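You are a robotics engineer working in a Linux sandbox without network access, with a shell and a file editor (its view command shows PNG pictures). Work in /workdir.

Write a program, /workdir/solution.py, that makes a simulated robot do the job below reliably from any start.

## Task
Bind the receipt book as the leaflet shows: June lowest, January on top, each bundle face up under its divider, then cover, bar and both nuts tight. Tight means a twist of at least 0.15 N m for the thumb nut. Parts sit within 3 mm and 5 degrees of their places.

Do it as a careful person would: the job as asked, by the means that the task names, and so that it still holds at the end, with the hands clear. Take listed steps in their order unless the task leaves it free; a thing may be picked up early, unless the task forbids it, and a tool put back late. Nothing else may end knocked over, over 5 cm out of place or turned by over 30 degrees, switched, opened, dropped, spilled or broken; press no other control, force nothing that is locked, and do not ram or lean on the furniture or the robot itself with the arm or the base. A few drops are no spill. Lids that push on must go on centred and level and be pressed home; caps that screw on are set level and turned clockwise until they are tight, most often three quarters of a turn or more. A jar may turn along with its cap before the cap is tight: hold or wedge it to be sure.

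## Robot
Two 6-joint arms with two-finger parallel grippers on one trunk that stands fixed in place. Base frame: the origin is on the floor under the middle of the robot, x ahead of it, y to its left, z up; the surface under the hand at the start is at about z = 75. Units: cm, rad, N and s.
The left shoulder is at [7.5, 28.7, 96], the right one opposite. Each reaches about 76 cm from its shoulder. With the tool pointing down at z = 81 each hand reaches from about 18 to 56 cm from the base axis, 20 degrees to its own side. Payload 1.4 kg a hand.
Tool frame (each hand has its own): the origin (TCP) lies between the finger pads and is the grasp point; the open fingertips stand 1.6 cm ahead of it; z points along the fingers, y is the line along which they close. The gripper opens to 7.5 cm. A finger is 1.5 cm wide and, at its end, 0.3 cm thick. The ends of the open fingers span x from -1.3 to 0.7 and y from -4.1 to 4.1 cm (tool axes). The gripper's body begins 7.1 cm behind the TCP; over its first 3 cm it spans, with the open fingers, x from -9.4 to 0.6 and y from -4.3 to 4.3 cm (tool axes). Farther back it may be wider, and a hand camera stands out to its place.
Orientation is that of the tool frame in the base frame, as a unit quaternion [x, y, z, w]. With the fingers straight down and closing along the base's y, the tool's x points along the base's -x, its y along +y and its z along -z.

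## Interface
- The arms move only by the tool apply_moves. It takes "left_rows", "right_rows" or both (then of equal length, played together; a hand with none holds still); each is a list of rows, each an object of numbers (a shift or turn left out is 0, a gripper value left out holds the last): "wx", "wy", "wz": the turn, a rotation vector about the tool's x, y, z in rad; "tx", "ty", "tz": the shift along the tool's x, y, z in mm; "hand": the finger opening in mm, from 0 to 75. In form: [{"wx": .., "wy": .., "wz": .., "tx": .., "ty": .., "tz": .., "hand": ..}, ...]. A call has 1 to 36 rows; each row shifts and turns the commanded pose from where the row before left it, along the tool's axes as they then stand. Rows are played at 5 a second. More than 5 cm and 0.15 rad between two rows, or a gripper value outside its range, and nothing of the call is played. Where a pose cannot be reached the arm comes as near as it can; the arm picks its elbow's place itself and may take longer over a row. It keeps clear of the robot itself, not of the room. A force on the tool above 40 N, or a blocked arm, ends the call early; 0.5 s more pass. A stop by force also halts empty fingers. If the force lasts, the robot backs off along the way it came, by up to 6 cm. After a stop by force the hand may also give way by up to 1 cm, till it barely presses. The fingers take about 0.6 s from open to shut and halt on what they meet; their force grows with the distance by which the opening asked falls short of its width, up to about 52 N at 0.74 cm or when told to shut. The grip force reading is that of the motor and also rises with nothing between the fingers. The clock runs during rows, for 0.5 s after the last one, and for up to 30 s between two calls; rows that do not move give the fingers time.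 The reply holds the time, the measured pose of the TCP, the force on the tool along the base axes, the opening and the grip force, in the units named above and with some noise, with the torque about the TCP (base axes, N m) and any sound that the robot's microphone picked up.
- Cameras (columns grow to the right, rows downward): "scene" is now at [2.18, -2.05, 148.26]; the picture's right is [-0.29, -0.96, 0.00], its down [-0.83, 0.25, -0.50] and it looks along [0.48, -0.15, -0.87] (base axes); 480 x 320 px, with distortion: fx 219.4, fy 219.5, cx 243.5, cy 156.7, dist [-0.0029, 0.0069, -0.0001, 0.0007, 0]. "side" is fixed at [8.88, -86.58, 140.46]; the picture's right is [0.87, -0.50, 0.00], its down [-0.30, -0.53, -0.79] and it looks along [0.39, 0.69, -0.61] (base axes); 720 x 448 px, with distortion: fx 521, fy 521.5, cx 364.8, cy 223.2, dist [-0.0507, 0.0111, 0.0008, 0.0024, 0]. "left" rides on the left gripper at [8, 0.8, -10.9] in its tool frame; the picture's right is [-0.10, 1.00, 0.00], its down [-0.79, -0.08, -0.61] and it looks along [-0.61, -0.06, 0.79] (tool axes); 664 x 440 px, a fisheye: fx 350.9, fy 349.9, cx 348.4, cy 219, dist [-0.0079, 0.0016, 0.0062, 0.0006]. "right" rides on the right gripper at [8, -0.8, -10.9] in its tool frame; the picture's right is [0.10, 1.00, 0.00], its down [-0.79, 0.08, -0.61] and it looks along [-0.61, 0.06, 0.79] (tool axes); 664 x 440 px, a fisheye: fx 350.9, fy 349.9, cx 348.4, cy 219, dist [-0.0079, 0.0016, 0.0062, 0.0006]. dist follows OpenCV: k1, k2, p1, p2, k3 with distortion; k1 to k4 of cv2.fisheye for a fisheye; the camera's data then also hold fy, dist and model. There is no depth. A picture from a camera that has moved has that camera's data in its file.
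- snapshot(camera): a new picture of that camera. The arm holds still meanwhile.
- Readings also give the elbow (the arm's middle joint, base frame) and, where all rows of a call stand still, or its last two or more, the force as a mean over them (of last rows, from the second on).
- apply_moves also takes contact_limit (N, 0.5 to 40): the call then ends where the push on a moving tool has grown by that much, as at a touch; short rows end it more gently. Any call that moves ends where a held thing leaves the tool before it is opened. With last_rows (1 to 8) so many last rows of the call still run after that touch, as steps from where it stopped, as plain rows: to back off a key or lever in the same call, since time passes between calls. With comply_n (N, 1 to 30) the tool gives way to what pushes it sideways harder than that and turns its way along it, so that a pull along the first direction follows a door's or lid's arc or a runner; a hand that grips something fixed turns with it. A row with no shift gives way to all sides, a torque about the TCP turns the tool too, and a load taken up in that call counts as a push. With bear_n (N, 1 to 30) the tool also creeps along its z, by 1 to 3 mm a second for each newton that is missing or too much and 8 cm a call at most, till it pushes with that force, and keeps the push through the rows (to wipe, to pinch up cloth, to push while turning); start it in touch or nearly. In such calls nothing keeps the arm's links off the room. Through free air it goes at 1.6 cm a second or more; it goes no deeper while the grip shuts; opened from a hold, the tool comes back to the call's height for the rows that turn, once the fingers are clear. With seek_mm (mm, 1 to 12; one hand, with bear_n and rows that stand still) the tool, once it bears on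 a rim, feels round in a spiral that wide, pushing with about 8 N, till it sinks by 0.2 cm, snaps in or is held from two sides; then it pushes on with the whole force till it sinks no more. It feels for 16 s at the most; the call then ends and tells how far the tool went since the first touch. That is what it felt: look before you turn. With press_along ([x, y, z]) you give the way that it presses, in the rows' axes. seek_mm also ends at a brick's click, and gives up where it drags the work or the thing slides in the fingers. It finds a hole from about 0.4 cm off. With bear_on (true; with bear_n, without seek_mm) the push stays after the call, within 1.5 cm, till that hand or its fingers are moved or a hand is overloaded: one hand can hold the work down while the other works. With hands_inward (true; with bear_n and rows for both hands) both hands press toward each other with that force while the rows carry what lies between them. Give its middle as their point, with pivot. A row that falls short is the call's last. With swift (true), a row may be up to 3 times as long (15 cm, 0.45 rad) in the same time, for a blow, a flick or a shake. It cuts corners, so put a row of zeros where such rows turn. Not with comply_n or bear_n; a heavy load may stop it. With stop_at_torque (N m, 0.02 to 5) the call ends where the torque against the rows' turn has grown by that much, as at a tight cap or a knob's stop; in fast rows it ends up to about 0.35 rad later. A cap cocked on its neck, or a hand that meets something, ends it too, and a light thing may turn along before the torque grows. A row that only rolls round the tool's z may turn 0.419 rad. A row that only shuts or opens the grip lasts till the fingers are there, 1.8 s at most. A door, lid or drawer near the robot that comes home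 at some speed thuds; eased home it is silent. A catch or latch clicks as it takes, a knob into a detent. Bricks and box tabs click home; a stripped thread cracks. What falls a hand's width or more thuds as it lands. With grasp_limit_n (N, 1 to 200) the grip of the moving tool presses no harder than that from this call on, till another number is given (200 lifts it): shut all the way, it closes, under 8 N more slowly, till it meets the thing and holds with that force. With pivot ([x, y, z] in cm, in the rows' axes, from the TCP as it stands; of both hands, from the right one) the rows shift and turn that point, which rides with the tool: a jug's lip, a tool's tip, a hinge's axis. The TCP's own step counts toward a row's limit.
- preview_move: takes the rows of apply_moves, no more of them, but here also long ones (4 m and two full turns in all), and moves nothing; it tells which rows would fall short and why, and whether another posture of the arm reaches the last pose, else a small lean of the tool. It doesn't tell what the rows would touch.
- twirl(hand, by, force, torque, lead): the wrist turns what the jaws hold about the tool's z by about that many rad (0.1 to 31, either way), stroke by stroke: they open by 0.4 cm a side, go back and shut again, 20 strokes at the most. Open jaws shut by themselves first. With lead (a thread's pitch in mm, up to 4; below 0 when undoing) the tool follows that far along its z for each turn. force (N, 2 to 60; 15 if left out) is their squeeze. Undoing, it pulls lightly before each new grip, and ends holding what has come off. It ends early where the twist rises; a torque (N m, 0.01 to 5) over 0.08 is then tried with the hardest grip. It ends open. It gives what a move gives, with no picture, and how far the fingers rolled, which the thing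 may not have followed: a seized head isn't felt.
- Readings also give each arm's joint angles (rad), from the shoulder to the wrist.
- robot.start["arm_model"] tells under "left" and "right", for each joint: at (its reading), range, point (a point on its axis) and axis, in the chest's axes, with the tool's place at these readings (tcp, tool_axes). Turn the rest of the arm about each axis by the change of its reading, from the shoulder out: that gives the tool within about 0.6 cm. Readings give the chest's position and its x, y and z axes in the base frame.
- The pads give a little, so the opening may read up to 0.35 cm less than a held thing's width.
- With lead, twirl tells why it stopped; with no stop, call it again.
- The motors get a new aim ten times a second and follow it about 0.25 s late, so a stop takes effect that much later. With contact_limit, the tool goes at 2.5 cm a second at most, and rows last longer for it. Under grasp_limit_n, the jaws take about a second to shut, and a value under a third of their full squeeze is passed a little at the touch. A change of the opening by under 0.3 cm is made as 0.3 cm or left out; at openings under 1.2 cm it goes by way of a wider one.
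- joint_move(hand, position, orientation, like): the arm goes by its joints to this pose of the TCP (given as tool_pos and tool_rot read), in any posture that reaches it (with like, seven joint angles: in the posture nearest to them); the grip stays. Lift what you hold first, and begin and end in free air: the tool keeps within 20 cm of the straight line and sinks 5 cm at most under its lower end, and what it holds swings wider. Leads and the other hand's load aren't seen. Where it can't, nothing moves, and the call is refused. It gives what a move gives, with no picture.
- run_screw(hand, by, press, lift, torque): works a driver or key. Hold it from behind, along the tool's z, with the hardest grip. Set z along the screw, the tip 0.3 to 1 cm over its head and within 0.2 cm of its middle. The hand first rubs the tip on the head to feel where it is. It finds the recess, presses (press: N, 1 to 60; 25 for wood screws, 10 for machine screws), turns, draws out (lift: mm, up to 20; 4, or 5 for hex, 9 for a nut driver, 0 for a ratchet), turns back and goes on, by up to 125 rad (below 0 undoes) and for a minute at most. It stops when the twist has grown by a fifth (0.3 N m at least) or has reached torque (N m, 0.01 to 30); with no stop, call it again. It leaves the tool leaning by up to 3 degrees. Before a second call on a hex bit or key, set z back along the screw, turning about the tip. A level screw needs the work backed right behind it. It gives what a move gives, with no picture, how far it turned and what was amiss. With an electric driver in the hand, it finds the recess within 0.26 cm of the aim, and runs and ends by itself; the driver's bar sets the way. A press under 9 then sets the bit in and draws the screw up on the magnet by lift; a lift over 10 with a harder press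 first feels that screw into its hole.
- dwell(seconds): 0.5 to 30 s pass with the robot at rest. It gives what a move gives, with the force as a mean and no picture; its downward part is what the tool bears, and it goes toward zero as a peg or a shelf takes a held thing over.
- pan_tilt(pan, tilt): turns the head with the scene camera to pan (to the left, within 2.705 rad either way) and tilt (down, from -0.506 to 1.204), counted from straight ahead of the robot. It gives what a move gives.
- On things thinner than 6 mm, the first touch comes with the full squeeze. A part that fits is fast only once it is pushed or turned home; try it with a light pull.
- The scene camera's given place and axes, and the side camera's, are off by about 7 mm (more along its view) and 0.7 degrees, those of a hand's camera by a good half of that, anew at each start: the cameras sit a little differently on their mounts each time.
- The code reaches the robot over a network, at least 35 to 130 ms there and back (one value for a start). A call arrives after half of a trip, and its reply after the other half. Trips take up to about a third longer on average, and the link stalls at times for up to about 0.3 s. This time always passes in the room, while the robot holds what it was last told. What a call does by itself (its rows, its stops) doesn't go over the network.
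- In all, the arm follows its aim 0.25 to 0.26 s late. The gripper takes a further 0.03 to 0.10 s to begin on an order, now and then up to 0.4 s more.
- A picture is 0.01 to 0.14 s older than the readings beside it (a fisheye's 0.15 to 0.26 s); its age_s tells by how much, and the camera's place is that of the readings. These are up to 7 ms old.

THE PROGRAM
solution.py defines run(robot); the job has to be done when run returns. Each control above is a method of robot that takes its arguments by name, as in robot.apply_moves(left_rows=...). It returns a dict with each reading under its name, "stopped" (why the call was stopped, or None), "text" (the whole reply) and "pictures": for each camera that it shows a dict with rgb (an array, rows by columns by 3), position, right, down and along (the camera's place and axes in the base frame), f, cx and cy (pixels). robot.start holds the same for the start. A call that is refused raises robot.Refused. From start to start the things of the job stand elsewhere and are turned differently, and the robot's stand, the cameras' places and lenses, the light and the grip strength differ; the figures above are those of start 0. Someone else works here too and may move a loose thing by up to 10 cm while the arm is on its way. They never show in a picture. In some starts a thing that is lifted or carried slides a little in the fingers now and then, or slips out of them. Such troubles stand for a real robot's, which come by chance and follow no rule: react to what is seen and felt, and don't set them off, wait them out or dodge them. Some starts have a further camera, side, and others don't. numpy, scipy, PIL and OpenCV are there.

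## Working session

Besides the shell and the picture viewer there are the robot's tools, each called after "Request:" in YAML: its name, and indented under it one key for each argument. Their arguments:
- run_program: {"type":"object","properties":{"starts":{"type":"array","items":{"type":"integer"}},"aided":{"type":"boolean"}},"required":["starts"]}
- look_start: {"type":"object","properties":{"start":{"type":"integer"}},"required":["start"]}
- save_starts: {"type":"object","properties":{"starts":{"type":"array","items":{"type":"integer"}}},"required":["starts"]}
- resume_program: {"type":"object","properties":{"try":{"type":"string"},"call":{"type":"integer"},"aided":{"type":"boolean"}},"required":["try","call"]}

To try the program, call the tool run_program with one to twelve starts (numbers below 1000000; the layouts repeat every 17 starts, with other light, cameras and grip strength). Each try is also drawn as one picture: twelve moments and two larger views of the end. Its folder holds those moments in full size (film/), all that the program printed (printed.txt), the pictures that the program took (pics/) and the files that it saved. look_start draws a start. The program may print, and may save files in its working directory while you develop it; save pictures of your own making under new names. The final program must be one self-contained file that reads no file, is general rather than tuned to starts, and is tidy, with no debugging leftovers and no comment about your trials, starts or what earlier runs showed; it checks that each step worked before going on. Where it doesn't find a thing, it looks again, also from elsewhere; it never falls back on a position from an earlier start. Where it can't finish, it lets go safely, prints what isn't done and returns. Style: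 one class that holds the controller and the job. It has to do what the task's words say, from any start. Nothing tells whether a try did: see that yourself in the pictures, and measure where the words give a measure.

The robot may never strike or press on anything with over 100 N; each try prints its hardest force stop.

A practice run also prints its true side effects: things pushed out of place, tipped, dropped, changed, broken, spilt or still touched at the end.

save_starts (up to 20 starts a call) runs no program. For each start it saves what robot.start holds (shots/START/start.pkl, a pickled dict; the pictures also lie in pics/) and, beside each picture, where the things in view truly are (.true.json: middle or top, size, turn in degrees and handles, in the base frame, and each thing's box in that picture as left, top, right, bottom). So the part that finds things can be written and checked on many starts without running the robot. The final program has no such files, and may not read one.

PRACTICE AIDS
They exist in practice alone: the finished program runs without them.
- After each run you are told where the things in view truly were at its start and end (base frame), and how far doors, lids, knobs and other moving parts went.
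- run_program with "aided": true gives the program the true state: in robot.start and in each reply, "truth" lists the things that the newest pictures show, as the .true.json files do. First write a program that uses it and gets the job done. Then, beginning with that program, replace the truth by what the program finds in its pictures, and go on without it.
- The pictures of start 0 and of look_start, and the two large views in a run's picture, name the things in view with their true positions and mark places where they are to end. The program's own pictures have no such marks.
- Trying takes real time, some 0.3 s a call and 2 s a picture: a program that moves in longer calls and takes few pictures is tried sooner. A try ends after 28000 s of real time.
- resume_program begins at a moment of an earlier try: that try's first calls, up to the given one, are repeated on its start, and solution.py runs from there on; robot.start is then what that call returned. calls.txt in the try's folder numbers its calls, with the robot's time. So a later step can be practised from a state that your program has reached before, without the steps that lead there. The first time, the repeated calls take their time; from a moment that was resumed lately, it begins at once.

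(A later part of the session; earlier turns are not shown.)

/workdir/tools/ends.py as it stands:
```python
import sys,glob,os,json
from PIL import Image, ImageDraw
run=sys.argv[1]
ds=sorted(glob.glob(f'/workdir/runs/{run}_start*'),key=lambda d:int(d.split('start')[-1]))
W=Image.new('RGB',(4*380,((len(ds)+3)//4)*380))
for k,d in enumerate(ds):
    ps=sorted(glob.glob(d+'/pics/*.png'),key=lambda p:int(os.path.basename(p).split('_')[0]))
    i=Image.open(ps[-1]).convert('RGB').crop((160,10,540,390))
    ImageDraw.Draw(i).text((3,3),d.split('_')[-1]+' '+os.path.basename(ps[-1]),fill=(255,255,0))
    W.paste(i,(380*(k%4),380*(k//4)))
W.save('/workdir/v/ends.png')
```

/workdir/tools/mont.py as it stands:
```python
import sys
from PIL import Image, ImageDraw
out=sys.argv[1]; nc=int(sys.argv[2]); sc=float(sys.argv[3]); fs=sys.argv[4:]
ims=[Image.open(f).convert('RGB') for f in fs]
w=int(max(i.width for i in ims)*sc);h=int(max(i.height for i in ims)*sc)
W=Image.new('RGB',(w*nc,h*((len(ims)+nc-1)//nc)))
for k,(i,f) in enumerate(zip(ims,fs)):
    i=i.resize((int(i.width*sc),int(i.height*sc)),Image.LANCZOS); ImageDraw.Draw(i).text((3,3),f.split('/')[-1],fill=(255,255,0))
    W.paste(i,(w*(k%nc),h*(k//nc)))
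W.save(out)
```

Request:
run_program:
  starts: [141,147,148,149,150,151,152,153,154,155,156,157]

```text
start 141: the program ran to its end; ended at 1508 s after 899 calls; force stops 0; side effects: none; picture: runs/034_start141/film.png
truly, at the start (base frame, cm): posted back board middle [45.5, -17.0, 79.7], turned -90.0 degrees; purple receipt bundle middle [33.4, 4.0, 77.1], turned -90.0 degrees; purple divider middle [49.6, -38.3, 76.8], turned -90.0 degrees; blue receipt bundle middle [49.8, -4.4, 77.1], turned -90.0 degrees; blue divider middle [33.2, -29.9, 76.8], turned -90.0 degrees; green receipt bundle middle [33.4, 12.4, 77.1], turned -90.0 degrees; green divider middle [49.6, -46.7, 76.8], turned -90.0 degrees; yellow receipt bundle middle [49.8, 12.4, 77.1], turned -90.0 degrees; yellow divider middle [33.2, -46.7, 76.8], turned -90.0 degrees; orange receipt bundle middle [33.4, -4.4, 77.1], turned -90.0 degrees; orange divider middle [49.6, -29.9, 76.8], turned -90.0 degrees; pink receipt bundle middle [49.8, 4.0, 77.1], turned -90.0 degrees; pink divider middle [33.2, -38.3, 76.8], turned -90.0 degrees; book cover middle [50.2, -55.1, 76.9], turned -90.0 degrees; press bar middle [33.8, -55.1, 76.9], turned -90.0 degrees; thumb nut middle [36.7, 20.8, 76.6], turned -90.0 degrees
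truly, at the end (base frame, cm): posted back board middle [45.2, -17.2, 79.7], turned -93.0 degrees; purple receipt bundle middle [45.8, -17.2, 76.2], turned -93.0 degrees; purple divider middle [45.1, -17.2, 76.8], turned -93.0 degrees; blue receipt bundle middle [45.8, -17.1, 77.3], turned -92.0 degrees; blue divider middle [45.1, -17.1, 77.8], turned -92.0 degrees; green receipt bundle middle [45.8, -17.1, 78.3], turned -93.0 degrees; green divider middle [45.2, -17.1, 78.9], turned -92.0 degrees; yellow receipt bundle middle [45.8, -17.1, 79.4], turned -92.0 degrees; yellow divider middle [45.1, -17.2, 79.9], turned -92.0 degrees; orange receipt bundle middle [45.7, -17.2, 80.5], turned -93.0 degrees; orange divider middle [45.0, -17.2, 81.0], turned -93.0 degrees; pink receipt bundle middle [45.8, -17.1, 81.6], turned -93.0 degrees; pink divider middle [45.1, -17.2, 82.1], turned -93.0 degrees; book cover middle [45.7, -17.2, 82.4], turned -93.0 degrees; press bar middle [45.9, -15.3, 82.8], turned -93.0 degrees; thumb nut middle [41.8, -15.2, 83.8], turned 161.0 degrees

start 147: the program ran to its end; ended at 1609 s after 942 calls; force stops 0; side effects: none; picture: runs/034_start147/film.png
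truly, at the start (base frame, cm): posted back board middle [40.5, -12.0, 79.7], turned -90.0 degrees; purple receipt bundle middle [28.8, 9.3, 77.1], turned -90.0 degrees; purple divider middle [44.6, -33.3, 76.8], turned -90.0 degrees; blue receipt bundle middle [45.2, 0.9, 77.1], turned -90.0 degrees; blue divider middle [28.2, -24.9, 76.8], turned -90.0 degrees; green receipt bundle middle [28.8, 17.7, 77.1], turned -90.0 degrees; green divider middle [44.6, -41.7, 76.8], turned -90.0 degrees; yellow receipt bundle middle [45.2, 17.7, 77.1], turned -90.0 degrees; yellow divider middle [28.2, -41.7, 76.8], turned -90.0 degrees; orange receipt bundle middle [28.8, 0.9, 77.1], turned -90.0 degrees; orange divider middle [44.6, -24.9, 76.8], turned -90.0 degrees; pink receipt bundle middle [45.2, 9.3, 77.1], turned -90.0 degrees; pink divider middle [28.2, -33.3, 76.8], turned -90.0 degrees; book cover middle [45.2, -50.1, 76.9], turned -90.0 degrees; press bar middle [28.8, -50.1, 76.9], turned -90.0 degrees; thumb nut middle [32.0, 26.1, 76.6], turned -90.0 degrees
truly, at the end (base frame, cm): posted back board middle [40.1, -12.2, 79.7], turned -93.0 degrees; purple receipt bundle middle [40.6, -12.2, 76.2], turned -93.0 degrees; purple divider middle [40.1, -12.3, 76.8], turned -93.0 degrees; blue receipt bundle middle [40.6, -12.3, 77.3], turned -93.0 degrees; blue divider middle [39.9, -12.3, 77.8], turned -94.0 degrees; green receipt bundle middle [40.7, -12.2, 78.3], turned -93.0 degrees; green divider middle [40.1, -12.3, 78.9], turned -93.0 degrees; yellow receipt bundle middle [40.7, -12.3, 79.4], turned -93.0 degrees; yellow divider middle [40.1, -12.3, 79.9], turned -93.0 degrees; orange receipt bundle middle [40.7, -12.2, 80.5], turned -93.0 degrees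; orange divider middle [40.1, -12.2, 81.0], turned -93.0 degrees; pink receipt bundle middle [40.7, -12.3, 81.5], turned -93.0 degrees; pink divider middle [40.0, -12.3, 82.1], turned -93.0 degrees; book cover middle [40.6, -12.3, 82.4], turned -93.0 degrees; press bar middle [40.7, -10.4, 82.8], turned -93.0 degrees; thumb nut middle [36.8, -10.2, 83.8], turned 177.0 degrees

start 148: the program ran to its end; ended at 1808 s after 1033 calls; force stops 0; side effects: none; picture: runs/034_start148/film.png
truly, at the start (base frame, cm): posted back board middle [45.5, -7.0, 79.7], turned -90.0 degrees; purple receipt bundle middle [34.4, 13.9, 77.1], turned -86.0 degrees; purple divider middle [49.6, -28.3, 76.8], turned -90.0 degrees; blue receipt bundle middle [51.4, 6.8, 77.1], turned -86.0 degrees; blue divider middle [33.2, -19.9, 76.8], turned -90.0 degrees; green receipt bundle middle [33.7, 22.3, 77.1], turned -86.0 degrees; green divider middle [49.6, -36.7, 76.8], turned -90.0 degrees; yellow receipt bundle middle [50.1, 23.6, 77.1], turned -86.0 degrees; yellow divider middle [33.2, -36.7, 76.8], turned -90.0 degrees; orange receipt bundle middle [35.0, 5.6, 77.1], turned -86.0 degrees; orange divider middle [49.6, -19.9, 76.8], turned -90.0 degrees; pink receipt bundle middle [50.7, 15.2, 77.1], turned -86.0 degrees; pink divider middle [33.2, -28.3, 76.8], turned -90.0 degrees; book cover middle [50.2, -45.1, 76.9], turned -90.0 degrees; press bar middle [33.8, -45.1, 76.9], turned -90.0 degrees; thumb nut middle [56.4, 31.5, 76.6], turned 101.0 degrees
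truly, at the end (base frame, cm): posted back board middle [45.1, -7.2, 79.7], turned -92.0 degrees; purple receipt bundle middle [45.6, -7.2, 76.2], turned -92.0 degrees; purple divider middle [45.0, -7.2, 76.8], turned -92.0 degrees; blue receipt bundle middle [45.7, -7.1, 77.3], turned -92.0 degrees; blue divider middle [45.1, -7.1, 77.8], turned -92.0 degrees; green receipt bundle middle [45.7, -7.1, 78.3], turned -92.0 degrees; green divider middle [45.0, -7.1, 78.8], turned -92.0 degrees; yellow receipt bundle middle [45.7, -7.2, 79.4], turned -92.0 degrees; yellow divider middle [45.0, -7.3, 79.9], turned -92.0 degrees; orange receipt bundle middle [45.6, -7.2, 80.4], turned -92.0 degrees; orange divider middle [44.9, -7.2, 81.0], turned -92.0 degrees; pink receipt bundle middle [45.7, -7.2, 81.5], turned -92.0 degrees; pink divider middle [45.0, -7.2, 82.1], turned -92.0 degrees; book cover middle [45.6, -7.2, 82.4], turned -92.0 degrees; press bar middle [45.7, -5.3, 82.8], turned -92.0 degrees; thumb nut middle [49.7, -5.5, 83.8], turned 0.0 degrees

start 149: the program ran to its end; ended at 1545 s after 862 calls; force stops 0; side effects: none; picture: runs/034_start149/film.png
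truly, at the start (base frame, cm): posted back board middle [45.5, -2.0, 79.7], turned -90.0 degrees; purple receipt bundle middle [34.9, 19.3, 77.1], turned -91.0 degrees; purple divider middle [49.6, -23.3, 76.8], turned -90.0 degrees; blue receipt bundle middle [51.2, 10.7, 77.1], turned -91.0 degrees; blue divider middle [33.2, -14.9, 76.8], turned -90.0 degrees; green receipt bundle middle [35.0, 27.7, 77.1], turned -91.0 degrees; green divider middle [49.6, -31.7, 76.8], turned -90.0 degrees; yellow receipt bundle middle [51.4, 27.5, 77.1], turned -91.0 degrees; yellow divider middle [33.2, -31.7, 76.8], turned -90.0 degrees; orange receipt bundle middle [34.8, 10.9, 77.1], turned -91.0 degrees; orange divider middle [49.6, -14.9, 76.8], turned -90.0 degrees; pink receipt bundle middle [51.3, 19.1, 77.1], turned -91.0 degrees; pink divider middle [33.2, -23.3, 76.8], turned -90.0 degrees; book cover middle [50.2, -40.1, 76.9], turned -90.0 degrees; press bar middle [33.8, -40.1, 76.9], turned -90.0 degrees; thumb nut middle [57.3, 35.3, 76.6], turned 128.0 degrees
truly, at the end (base frame, cm): posted back board middle [45.3, -2.1, 79.7], turned -92.0 degrees; purple receipt bundle middle [45.7, -2.1, 76.2], turned -92.0 degrees; purple divider middle [45.3, -2.1, 76.8], turned -92.0 degrees; blue receipt bundle middle [45.9, -2.2, 77.3], turned -93.0 degrees; blue divider middle [45.3, -2.0, 77.8], turned -93.0 degrees; green receipt bundle middle [45.8, -2.2, 78.4], turned -92.0 degrees; green divider middle [45.3, -2.0, 78.9], turned -92.0 degrees; yellow receipt bundle middle [45.8, -2.2, 79.4], turned -92.0 degrees; yellow divider middle [45.1, -2.0, 79.9], turned -93.0 degrees; orange receipt bundle middle [45.9, -2.0, 80.4], turned -93.0 degrees; orange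 divider middle [45.3, -2.1, 81.0], turned -92.0 degrees; pink receipt bundle middle [45.8, -2.2, 81.5], turned -92.0 degrees; pink divider middle [45.2, -2.2, 82.1], turned -93.0 degrees; book cover middle [45.9, -2.1, 82.4], turned -92.0 degrees; press bar middle [45.9, -0.2, 82.8], turned -92.0 degrees; thumb nut middle [41.9, -0.1, 83.8], turned -27.0 degrees

start 150: the program ran to its end; ended at 1710 s after 1030 calls; force stops 0; side effects: none; picture: runs/034_start150/film.png
truly, at the start (base frame, cm): posted back board middle [45.5, -2.0, 79.7], turned -90.0 degrees; purple receipt bundle middle [32.5, 19.6, 77.1], turned -93.0 degrees; purple divider middle [49.6, -23.3, 76.8], turned -90.0 degrees; blue receipt bundle middle [48.4, 10.3, 77.1], turned -93.0 degrees; blue divider middle [33.2, -14.9, 76.8], turned -90.0 degrees; green receipt bundle middle [32.9, 28.0, 77.1], turned -93.0 degrees; green divider middle [49.6, -31.7, 76.8], turned -90.0 degrees; yellow receipt bundle middle [49.3, 27.1, 77.1], turned -93.0 degrees; yellow divider middle [33.2, -31.7, 76.8], turned -90.0 degrees; orange receipt bundle middle [32.0, 11.2, 77.1], turned -93.0 degrees; orange divider middle [49.6, -14.9, 76.8], turned -90.0 degrees; pink receipt bundle middle [48.8, 18.7, 77.1], turned -93.0 degrees; pink divider middle [33.2, -23.3, 76.8], turned -90.0 degrees; book cover middle [50.2, -40.1, 76.9], turned -90.0 degrees; press bar middle [33.8, -40.1, 76.9], turned -90.0 degrees; thumb nut middle [36.6, 36.2, 76.6], turned -93.0 degrees
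truly, at the end (base frame, cm): posted back board middle [45.4, -2.1, 79.7], turned -93.0 degrees; purple receipt bundle middle [45.8, -2.0, 76.2], turned -93.0 degrees; purple divider middle [45.2, -2.1, 76.8], turned -92.0 degrees; blue receipt bundle middle [45.9, -2.1, 77.3], turned -93.0 degrees; blue divider middle [45.3, -2.0, 77.8], turned -92.0 degrees; green receipt bundle middle [45.8, -2.0, 78.3], turned -92.0 degrees; green divider middle [45.3, -2.1, 78.9], turned -92.0 degrees; yellow receipt bundle middle [45.8, -2.2, 79.4], turned -93.0 degrees; yellow divider middle [45.3, -2.1, 79.9], turned -92.0 degrees; orange receipt bundle middle [45.8, -2.2, 80.4], turned -92.0 degrees; orange divider middle [45.2, -2.0, 81.0], turned -92.0 degrees; pink receipt bundle middle [45.8, -2.1, 81.5], turned -92.0 degrees; pink divider middle [45.2, -2.1, 82.1], turned -92.0 degrees; book cover middle [45.8, -2.1, 82.4], turned -92.0 degrees; press bar middle [46.0, -0.3, 82.8], turned -93.0 degrees; thumb nut middle [41.9, -0.1, 83.8], turned 102.0 degrees

start 151: the program ran to its end; ended at 1605 s after 954 calls; force stops 0; side effects: none; picture: runs/034_start151/film.png
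truly, at the start (base frame, cm): posted back board middle [40.5, -12.0, 79.7], turned -90.0 degrees; purple receipt bundle middle [28.3, 8.2, 77.1], turned -90.0 degrees; purple divider middle [44.6, -33.3, 76.8], turned -90.0 degrees; blue receipt bundle middle [44.7, -0.3, 77.1], turned -90.0 degrees; blue divider middle [28.2, -24.9, 76.8], turned -90.0 degrees; green receipt bundle middle [28.4, 16.6, 77.1], turned -90.0 degrees; green divider middle [44.6, -41.7, 76.8], turned -90.0 degrees; yellow receipt bundle middle [44.8, 16.5, 77.1], turned -90.0 degrees; yellow divider middle [28.2, -41.7, 76.8], turned -90.0 degrees; orange receipt bundle middle [28.3, -0.2, 77.1], turned -90.0 degrees; orange divider middle [44.6, -24.9, 76.8], turned -90.0 degrees; pink receipt bundle middle [44.7, 8.1, 77.1], turned -90.0 degrees; pink divider middle [28.2, -33.3, 76.8], turned -90.0 degrees; book cover middle [45.2, -50.1, 76.9], turned -90.0 degrees; press bar middle [28.8, -50.1, 76.9], turned -90.0 degrees; thumb nut middle [31.6, 25.0, 76.6], turned -90.0 degrees
truly, at the end (base frame, cm): posted back board middle [40.1, -12.1, 79.7], turned -93.0 degrees; purple receipt bundle middle [40.7, -12.1, 76.2], turned -92.0 degrees; purple divider middle [40.1, -12.0, 76.8], turned -92.0 degrees; blue receipt bundle middle [40.6, -12.2, 77.3], turned -92.0 degrees; blue divider middle [40.0, -12.2, 77.8], turned -92.0 degrees; green receipt bundle middle [40.7, -12.1, 78.3], turned -92.0 degrees; green divider middle [40.1, -12.1, 78.9], turned -92.0 degrees; yellow receipt bundle middle [40.7, -12.1, 79.4], turned -93.0 degrees; yellow divider middle [40.1, -12.0, 79.9], turned -93.0 degrees; orange receipt bundle middle [40.6, -12.1, 80.4], turned -92.0 degrees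; orange divider middle [40.0, -12.1, 81.0], turned -92.0 degrees; pink receipt bundle middle [40.7, -12.1, 81.5], turned -92.0 degrees; pink divider middle [40.0, -12.1, 82.1], turned -92.0 degrees; book cover middle [40.7, -12.1, 82.4], turned -92.0 degrees; press bar middle [40.7, -10.3, 82.8], turned -92.0 degrees; thumb nut middle [36.7, -10.1, 83.8], turned 119.0 degrees

start 152: the program ran to its end; ended at 1809 s after 1039 calls; force stops 0; side effects: none; picture: runs/034_start152/film.png
truly, at the start (base frame, cm): posted back board middle [45.5, 3.0, 79.7], turned -90.0 degrees; purple receipt bundle middle [33.5, 23.4, 77.1], turned -88.0 degrees; purple divider middle [49.6, -18.3, 76.8], turned -90.0 degrees; blue receipt bundle middle [50.2, 15.6, 77.1], turned -88.0 degrees; blue divider middle [33.2, -9.9, 76.8], turned -90.0 degrees; green receipt bundle middle [33.2, 31.8, 77.1], turned -88.0 degrees; green divider middle [49.6, -26.7, 76.8], turned -90.0 degrees; yellow receipt bundle middle [49.6, 32.4, 77.1], turned -88.0 degrees; yellow divider middle [33.2, -26.7, 76.8], turned -90.0 degrees; orange receipt bundle middle [33.8, 15.0, 77.1], turned -88.0 degrees; orange divider middle [49.6, -9.9, 76.8], turned -90.0 degrees; pink receipt bundle middle [49.9, 24.0, 77.1], turned -88.0 degrees; pink divider middle [33.2, -18.3, 76.8], turned -90.0 degrees; book cover middle [50.2, -35.1, 76.9], turned -90.0 degrees; press bar middle [33.8, -35.1, 76.9], turned -90.0 degrees; thumb nut middle [36.1, 40.3, 76.6], turned -88.0 degrees
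truly, at the end (base frame, cm): posted back board middle [45.5, 3.1, 79.7], turned -92.0 degrees; purple receipt bundle middle [46.0, 3.2, 76.2], turned -92.0 degrees; purple divider middle [45.5, 3.1, 76.8], turned -92.0 degrees; blue receipt bundle middle [45.9, 3.2, 77.3], turned -92.0 degrees; blue divider middle [45.3, 3.1, 77.8], turned -92.0 degrees; green receipt bundle middle [46.1, 3.2, 78.3], turned -92.0 degrees; green divider middle [45.3, 3.1, 78.9], turned -92.0 degrees; yellow receipt bundle middle [46.1, 3.1, 79.4], turned -92.0 degrees; yellow divider middle [45.4, 3.0, 79.9], turned -92.0 degrees; orange receipt bundle middle [46.0, 3.1, 80.4], turned -92.0 degrees; orange divider middle [45.4, 3.1, 81.0], turned -92.0 degrees; pink receipt bundle middle [46.1, 3.1, 81.5], turned -92.0 degrees; pink divider middle [45.4, 3.1, 82.1], turned -92.0 degrees; book cover middle [46.1, 3.1, 82.4], turned -92.0 degrees; press bar middle [46.1, 4.9, 82.8], turned -92.0 degrees; thumb nut middle [42.1, 5.1, 83.8], turned 99.0 degrees

start 153: the program ran to its end; ended at 1852 s after 1066 calls; force stops 0; side effects: none; picture: runs/034_start153/film.png
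truly, at the start (base frame, cm): posted back board middle [50.5, -12.0, 79.7], turned -90.0 degrees; purple receipt bundle middle [39.2, 9.9, 77.1], turned -93.0 degrees; purple divider middle [54.6, -33.3, 76.8], turned -90.0 degrees; blue receipt bundle middle [55.1, 0.7, 77.1], turned -93.0 degrees; blue divider middle [38.2, -24.9, 76.8], turned -90.0 degrees; green receipt bundle middle [39.6, 18.3, 77.1], turned -93.0 degrees; green divider middle [54.6, -41.7, 76.8], turned -90.0 degrees; yellow receipt bundle middle [56.0, 17.4, 77.1], turned -93.0 degrees; yellow divider middle [38.2, -41.7, 76.8], turned -90.0 degrees; orange receipt bundle middle [38.8, 1.5, 77.1], turned -93.0 degrees; orange divider middle [54.6, -24.9, 76.8], turned -90.0 degrees; pink receipt bundle middle [55.5, 9.1, 77.1], turned -93.0 degrees; pink divider middle [38.2, -33.3, 76.8], turned -90.0 degrees; book cover middle [55.2, -50.1, 76.9], turned -90.0 degrees; press bar middle [38.8, -50.1, 76.9], turned -90.0 degrees; thumb nut middle [43.2, 26.5, 76.6], turned -93.0 degrees
truly, at the end (base frame, cm): posted back board middle [50.6, -11.6, 79.7], turned -91.0 degrees; purple receipt bundle middle [51.2, -11.5, 76.2], turned -91.0 degrees; purple divider middle [50.5, -11.7, 76.8], turned -91.0 degrees; blue receipt bundle middle [51.2, -11.6, 77.3], turned -91.0 degrees; blue divider middle [50.4, -11.7, 77.8], turned -91.0 degrees; green receipt bundle middle [51.2, -11.6, 78.3], turned -91.0 degrees; green divider middle [50.6, -11.6, 78.9], turned -91.0 degrees; yellow receipt bundle middle [51.1, -11.6, 79.4], turned -91.0 degrees; yellow divider middle [50.5, -11.7, 79.9], turned -91.0 degrees; orange receipt bundle middle [51.1, -11.6, 80.4], turned -91.0 degrees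; orange divider middle [50.5, -11.6, 81.0], turned -91.0 degrees; pink receipt bundle middle [51.1, -11.6, 81.5], turned -91.0 degrees; pink divider middle [50.6, -11.6, 82.1], turned -91.0 degrees; book cover middle [51.1, -11.6, 82.4], turned -91.0 degrees; press bar middle [51.2, -9.8, 82.8], turned -91.0 degrees; thumb nut middle [55.2, -9.9, 83.8], turned -152.0 degrees

start 154: the program ran to its end; ended at 1626 s after 969 calls; force stops 0; side effects: none; picture: runs/034_start154/film.png
truly, at the start (base frame, cm): posted back board middle [50.5, -17.0, 79.7], turned -90.0 degrees; purple receipt bundle middle [37.7, 3.6, 77.1], turned -91.0 degrees; purple divider middle [54.6, -38.3, 76.8], turned -90.0 degrees; blue receipt bundle middle [53.9, -5.1, 77.1], turned -91.0 degrees; blue divider middle [38.2, -29.9, 76.8], turned -90.0 degrees; green receipt bundle middle [37.8, 12.0, 77.1], turned -91.0 degrees; green divider middle [54.6, -46.7, 76.8], turned -90.0 degrees; yellow receipt bundle middle [54.2, 11.7, 77.1], turned -91.0 degrees; yellow divider middle [38.2, -46.7, 76.8], turned -90.0 degrees; orange receipt bundle middle [37.5, -4.8, 77.1], turned -91.0 degrees; orange divider middle [54.6, -29.9, 76.8], turned -90.0 degrees; pink receipt bundle middle [54.1, 3.3, 77.1], turned -91.0 degrees; pink divider middle [38.2, -38.3, 76.8], turned -90.0 degrees; book cover middle [55.2, -55.1, 76.9], turned -90.0 degrees; press bar middle [38.8, -55.1, 76.9], turned -90.0 degrees; thumb nut middle [41.2, 20.3, 76.6], turned -91.0 degrees
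truly, at the end (base frame, cm): posted back board middle [50.2, -17.1, 79.7], turned -92.0 degrees; purple receipt bundle middle [50.6, -17.2, 76.2], turned -92.0 degrees; purple divider middle [50.1, -17.1, 76.8], turned -92.0 degrees; blue receipt bundle middle [50.7, -17.1, 77.3], turned -92.0 degrees; blue divider middle [50.0, -17.2, 77.8], turned -91.0 degrees; green receipt bundle middle [50.7, -17.1, 78.3], turned -91.0 degrees; green divider middle [50.1, -17.1, 78.9], turned -91.0 degrees; yellow receipt bundle middle [50.7, -17.1, 79.4], turned -91.0 degrees; yellow divider middle [50.0, -17.1, 79.9], turned -91.0 degrees; orange receipt bundle middle [50.7, -17.2, 80.4], turned -91.0 degrees; orange divider middle [50.1, -17.1, 81.0], turned -91.0 degrees; pink receipt bundle middle [50.7, -17.1, 81.5], turned -91.0 degrees; pink divider middle [50.0, -17.1, 82.1], turned -91.0 degrees; book cover middle [50.6, -17.2, 82.4], turned -91.0 degrees; press bar middle [50.7, -15.3, 82.8], turned -92.0 degrees; thumb nut middle [46.7, -15.2, 83.8], turned 50.0 degrees

start 155: the program ran to its end; ended at 1686 s after 980 calls; force stops 0; side effects: none; picture: runs/034_start155/film.png
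truly, at the start (base frame, cm): posted back board middle [40.5, -7.0, 79.7], turned -90.0 degrees; purple receipt bundle middle [28.0, 13.9, 77.1], turned -90.0 degrees; purple divider middle [44.6, -28.3, 76.8], turned -90.0 degrees; blue receipt bundle middle [44.4, 5.4, 77.1], turned -90.0 degrees; blue divider middle [28.2, -19.9, 76.8], turned -90.0 degrees; green receipt bundle middle [28.0, 22.3, 77.1], turned -90.0 degrees; green divider middle [44.6, -36.7, 76.8], turned -90.0 degrees; yellow receipt bundle middle [44.4, 22.2, 77.1], turned -90.0 degrees; yellow divider middle [28.2, -36.7, 76.8], turned -90.0 degrees; orange receipt bundle middle [28.0, 5.5, 77.1], turned -90.0 degrees; orange divider middle [44.6, -19.9, 76.8], turned -90.0 degrees; pink receipt bundle middle [44.4, 13.8, 77.1], turned -90.0 degrees; pink divider middle [28.2, -28.3, 76.8], turned -90.0 degrees; book cover middle [45.2, -45.1, 76.9], turned -90.0 degrees; press bar middle [28.8, -45.1, 76.9], turned -90.0 degrees; thumb nut middle [31.3, 30.7, 76.6], turned -90.0 degrees
truly, at the end (base frame, cm): posted back board middle [40.4, -6.9, 79.7], turned -91.0 degrees; purple receipt bundle middle [41.0, -6.9, 76.2], turned -91.0 degrees; purple divider middle [40.3, -7.0, 76.8], turned -91.0 degrees; blue receipt bundle middle [40.9, -7.0, 77.3], turned -91.0 degrees; blue divider middle [40.2, -6.8, 77.8], turned -91.0 degrees; green receipt bundle middle [41.0, -7.0, 78.3], turned -91.0 degrees; green divider middle [40.4, -6.9, 78.9], turned -91.0 degrees; yellow receipt bundle middle [41.0, -7.0, 79.4], turned -91.0 degrees; yellow divider middle [40.2, -6.9, 79.9], turned -91.0 degrees; orange receipt bundle middle [41.0, -6.9, 80.4], turned -91.0 degrees; orange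 divider middle [40.3, -6.9, 81.0], turned -91.0 degrees; pink receipt bundle middle [41.0, -7.0, 81.5], turned -91.0 degrees; pink divider middle [40.3, -7.0, 82.1], turned -91.0 degrees; book cover middle [40.9, -6.9, 82.4], turned -91.0 degrees; press bar middle [41.0, -5.1, 82.8], turned -91.0 degrees; thumb nut middle [36.9, -5.1, 83.8], turned 122.0 degrees
Starting over with the June bundle: the right hand was stopped: stopped in row 5 (right hand): the held thing left the tool; the commanded pose is now the measured one.
Starting over with the March bundle: the left hand was stopped: stopped in row 1 (left hand): the held thing left the tool; the commanded pose is now the measured one.

start 156: the program ran to its end; ended at 1740 s after 1032 calls; force stops 0; side effects: none; picture: runs/034_start156/film.png
truly, at the start (base frame, cm): posted back board middle [45.5, -7.0, 79.7], turned -90.0 degrees; purple receipt bundle middle [33.8, 14.3, 77.1], turned -90.0 degrees; purple divider middle [49.6, -28.3, 76.8], turned -90.0 degrees; blue receipt bundle middle [50.2, 5.9, 77.1], turned -90.0 degrees; blue divider middle [33.2, -19.9, 76.8], turned -90.0 degrees; green receipt bundle middle [33.8, 22.7, 77.1], turned -90.0 degrees; green divider middle [49.6, -36.7, 76.8], turned -90.0 degrees; yellow receipt bundle middle [50.2, 22.7, 77.1], turned -90.0 degrees; yellow divider middle [33.2, -36.7, 76.8], turned -90.0 degrees; orange receipt bundle middle [33.8, 5.9, 77.1], turned -90.0 degrees; orange divider middle [49.6, -19.9, 76.8], turned -90.0 degrees; pink receipt bundle middle [50.2, 14.3, 77.1], turned -90.0 degrees; pink divider middle [33.2, -28.3, 76.8], turned -90.0 degrees; book cover middle [50.2, -45.1, 76.9], turned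 -90.0 degrees; press bar middle [33.8, -45.1, 76.9], turned -90.0 degrees; thumb nut middle [37.0, 31.1, 76.6], turned -90.0 degrees
truly, at the end (base frame, cm): posted back board middle [45.4, -7.1, 79.7], turned -93.0 degrees; purple receipt bundle middle [46.0, -7.0, 76.2], turned -93.0 degrees; purple divider middle [45.2, -7.2, 76.8], turned -93.0 degrees; blue receipt bundle middle [45.9, -7.1, 77.3], turned -93.0 degrees; blue divider middle [45.3, -7.1, 77.8], turned -92.0 degrees; green receipt bundle middle [46.0, -7.1, 78.3], turned -92.0 degrees; green divider middle [45.3, -7.2, 78.9], turned -92.0 degrees; yellow receipt bundle middle [46.0, -7.1, 79.4], turned -92.0 degrees; yellow divider middle [45.3, -7.2, 79.9], turned -92.0 degrees; orange receipt bundle middle [45.9, -7.1, 80.4], turned -92.0 degrees; orange divider middle [45.3, -7.1, 81.0], turned -92.0 degrees; pink receipt bundle middle [46.0, -7.1, 81.5], turned -92.0 degrees; pink divider middle [45.4, -7.1, 82.1], turned -92.0 degrees; book cover middle [46.0, -7.2, 82.4], turned -92.0 degrees; press bar middle [46.1, -5.3, 82.8], turned -93.0 degrees; thumb nut middle [42.0, -5.2, 83.8], turned 124.0 degrees
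Starting over with the May bundle: the left hand was stopped: stopped in row 6 (left hand): the held thing left the tool; the commanded pose is now the measured one.
Starting over with the January bundle: the left hand was stopped: stopped in row 5 (left hand): the held thing left the tool; the commanded pose is now the measured one.
Starting over with the cover: the right hand was stopped: stopped in row 5 (right hand): the held thing left the tool; the commanded pose is now the measured one.

start 157: the program ran to its end; ended at 1591 s after 932 calls; force stops 0; side effects: none; picture: runs/034_start157/film.png
truly, at the start (base frame, cm): posted back board middle [40.5, -7.0, 79.7], turned -90.0 degrees; purple receipt bundle middle [29.6, 13.6, 77.1], turned -89.0 degrees; purple divider middle [44.6, -28.3, 76.8], turned -90.0 degrees; blue receipt bundle middle [46.2, 5.5, 77.1], turned -89.0 degrees; blue divider middle [28.2, -19.9, 76.8], turned -90.0 degrees; green receipt bundle middle [29.5, 22.0, 77.1], turned -89.0 degrees; green divider middle [44.6, -36.7, 76.8], turned -90.0 degrees; yellow receipt bundle middle [45.9, 22.3, 77.1], turned -89.0 degrees; yellow divider middle [28.2, -36.7, 76.8], turned -90.0 degrees; orange receipt bundle middle [29.8, 5.2, 77.1], turned -89.0 degrees; orange divider middle [44.6, -19.9, 76.8], turned -90.0 degrees; pink receipt bundle middle [46.0, 13.9, 77.1], turned -89.0 degrees; pink divider middle [28.2, -28.3, 76.8], turned -90.0 degrees; book cover middle [45.2, -45.1, 76.9], turned -90.0 degrees; press bar middle [28.8, -45.1, 76.9], turned -90.0 degrees; thumb nut middle [32.5, 30.5, 76.6], turned -89.0 degrees
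truly, at the end (base frame, cm): posted back board middle [40.2, -7.0, 79.7], turned -92.0 degrees; purple receipt bundle middle [40.7, -7.0, 76.2], turned -91.0 degrees; purple divider middle [40.1, -7.1, 76.8], turned -91.0 degrees; blue receipt bundle middle [40.6, -7.1, 77.3], turned -91.0 degrees; blue divider middle [40.1, -7.0, 77.8], turned -91.0 degrees; green receipt bundle middle [40.8, -7.0, 78.3], turned -91.0 degrees; green divider middle [40.2, -7.0, 78.9], turned -91.0 degrees; yellow receipt bundle middle [40.6, -7.1, 79.4], turned -92.0 degrees; yellow divider middle [40.0, -7.0, 79.9], turned -92.0 degrees; orange receipt bundle middle [40.8, -7.0, 80.4], turned -92.0 degrees; orange divider middle [40.2, -7.1, 81.0], turned -91.0 degrees; pink receipt bundle middle [40.8, -7.0, 81.5], turned -91.0 degrees; pink divider middle [40.1, -7.0, 82.1], turned -91.0 degrees; book cover middle [40.6, -7.1, 82.4], turned -91.0 degrees; press bar middle [40.7, -5.2, 82.8], turned -91.0 degrees; thumb nut middle [36.8, -5.1, 83.8], turned 119.0 degrees
```

```bash
cd /workdir; python tools/ends.py 034; for d in runs/034_start*; do echo "$d: $(wc -l < $d/printed.txt) lines; $(grep -c Stopped $d/printed.txt) stopped; $(cmp -s $d/solution.py solution.py && echo same)"; done; cat runs/034_start*/printed.txt | cut -c1-140; python tools/mont.py v/f34.png 2 0.6 runs/034_start141/film.png runs/034_start156/film.png
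```

```text
runs/034_start141: 0 lines; 0 stopped; same
runs/034_start147: 0 lines; 0 stopped; same
runs/034_start148: 0 lines; 0 stopped; same
runs/034_start149: 0 lines; 0 stopped; same
runs/034_start150: 0 lines; 0 stopped; same
runs/034_start151: 0 lines; 0 stopped; same
runs/034_start152: 0 lines; 0 stopped; same
runs/034_start153: 0 lines; 0 stopped; same
runs/034_start154: 0 lines; 0 stopped; same
runs/034_start155: 2 lines; 0 stopped; same
runs/034_start156: 3 lines; 0 stopped; same
runs/034_start157: 0 lines; 0 stopped; same
Starting over with the June bundle: the right hand was stopped: stopped in row 5 (right hand): the held thing left the tool; the commanded p
Starting over with the March bundle: the left hand was stopped: stopped in row 1 (left hand): the held thing left the tool; the commanded po
Starting over with the May bundle: the left hand was stopped: stopped in row 6 (left hand): the held thing left the tool; the commanded pose
Starting over with the January bundle: the left hand was stopped: stopped in row 5 (left hand): the held thing left the tool; the commanded 
Starting over with the cover: the right hand was stopped: stopped in row 5 (right hand): the held thing left the tool; the commanded pose is
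```

View /workdir/v/ends.png

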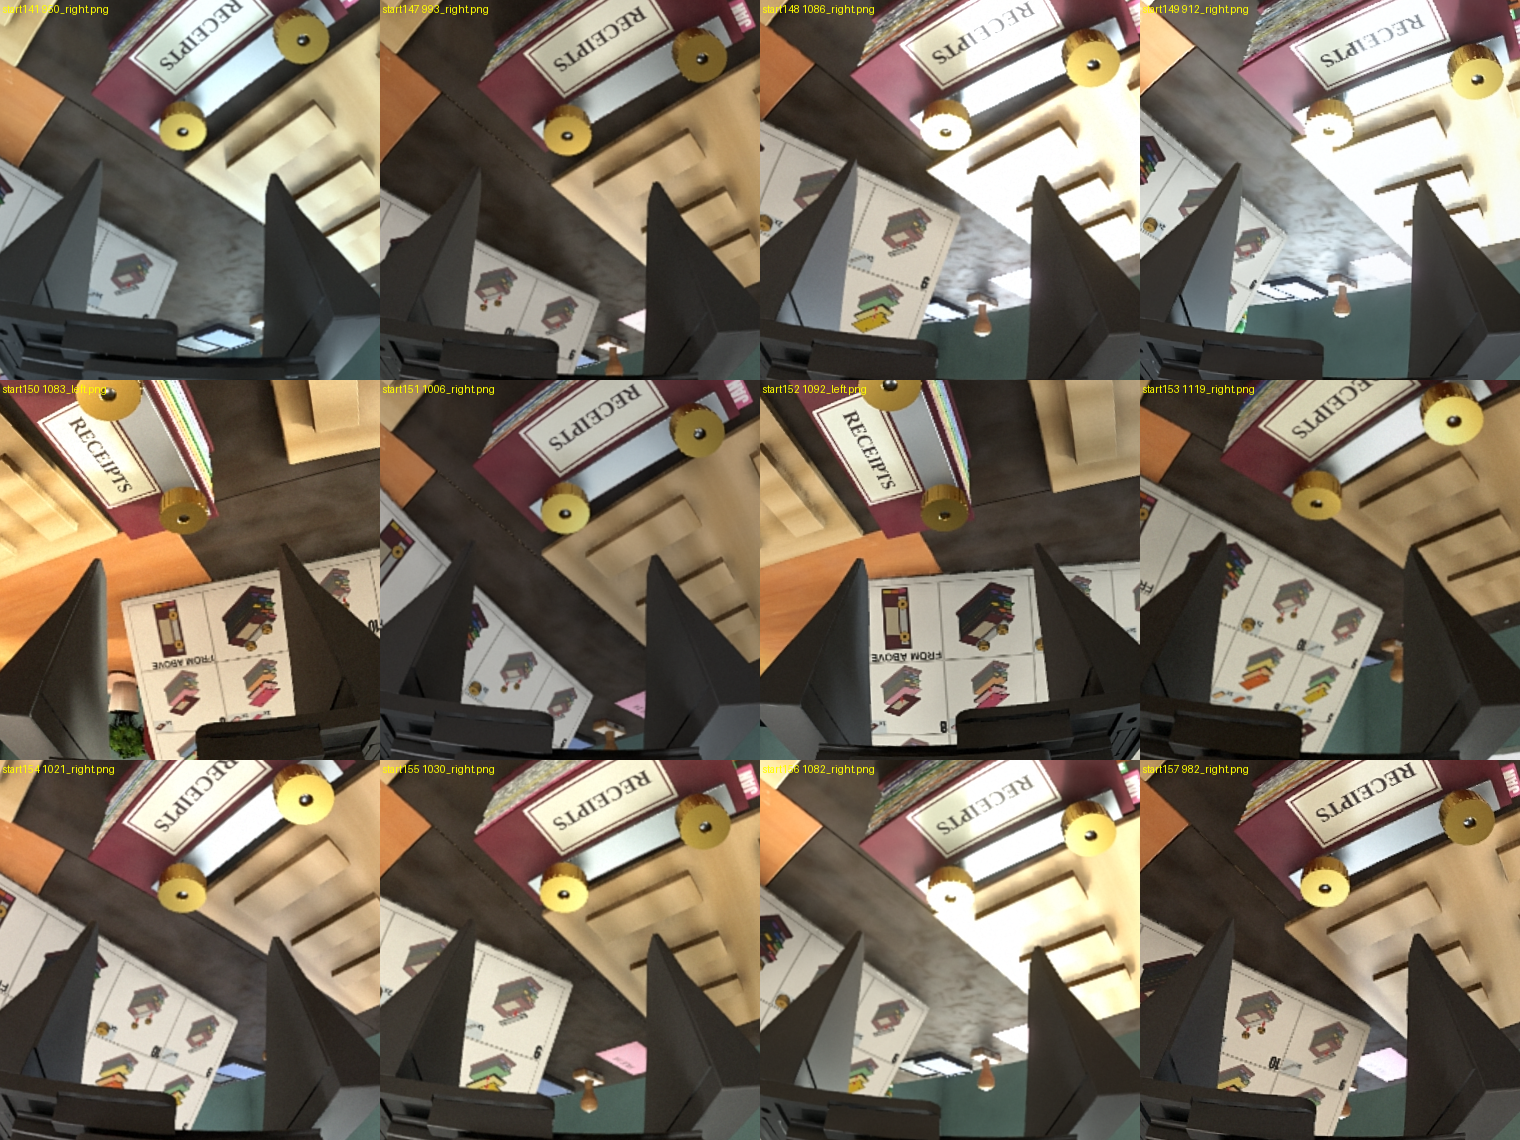

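View /workdir/v/f34.png

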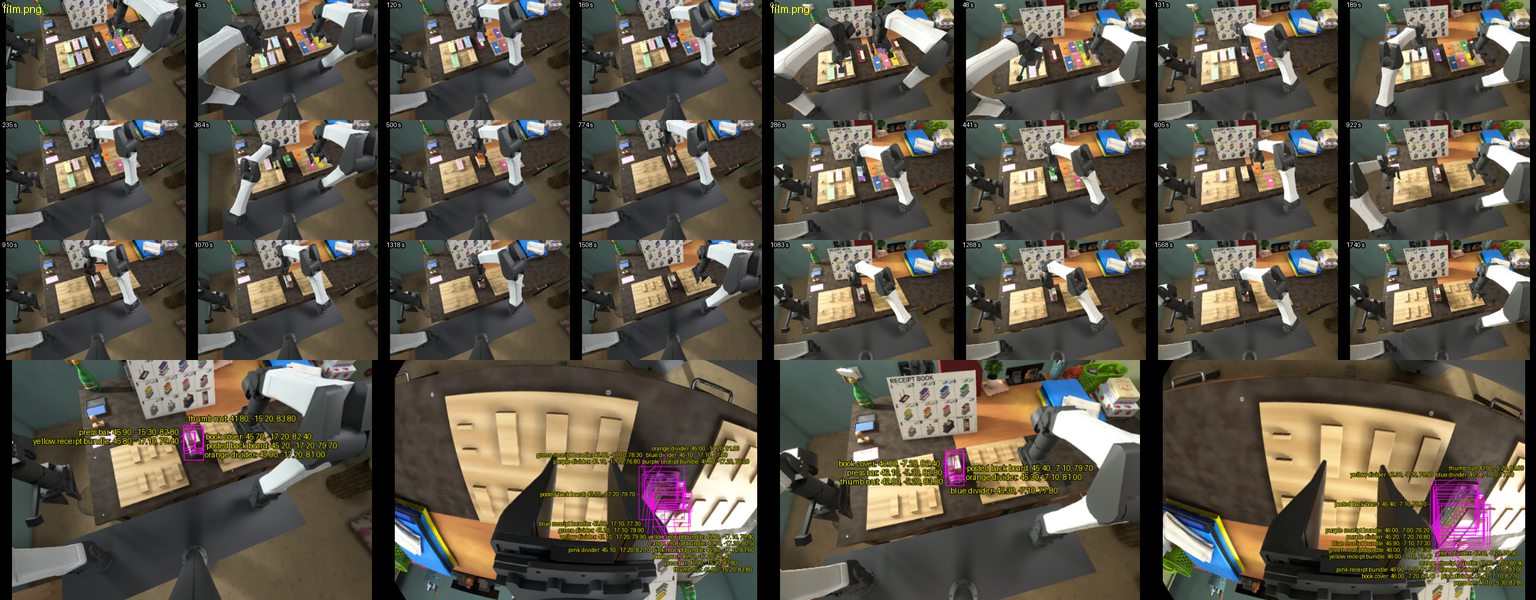

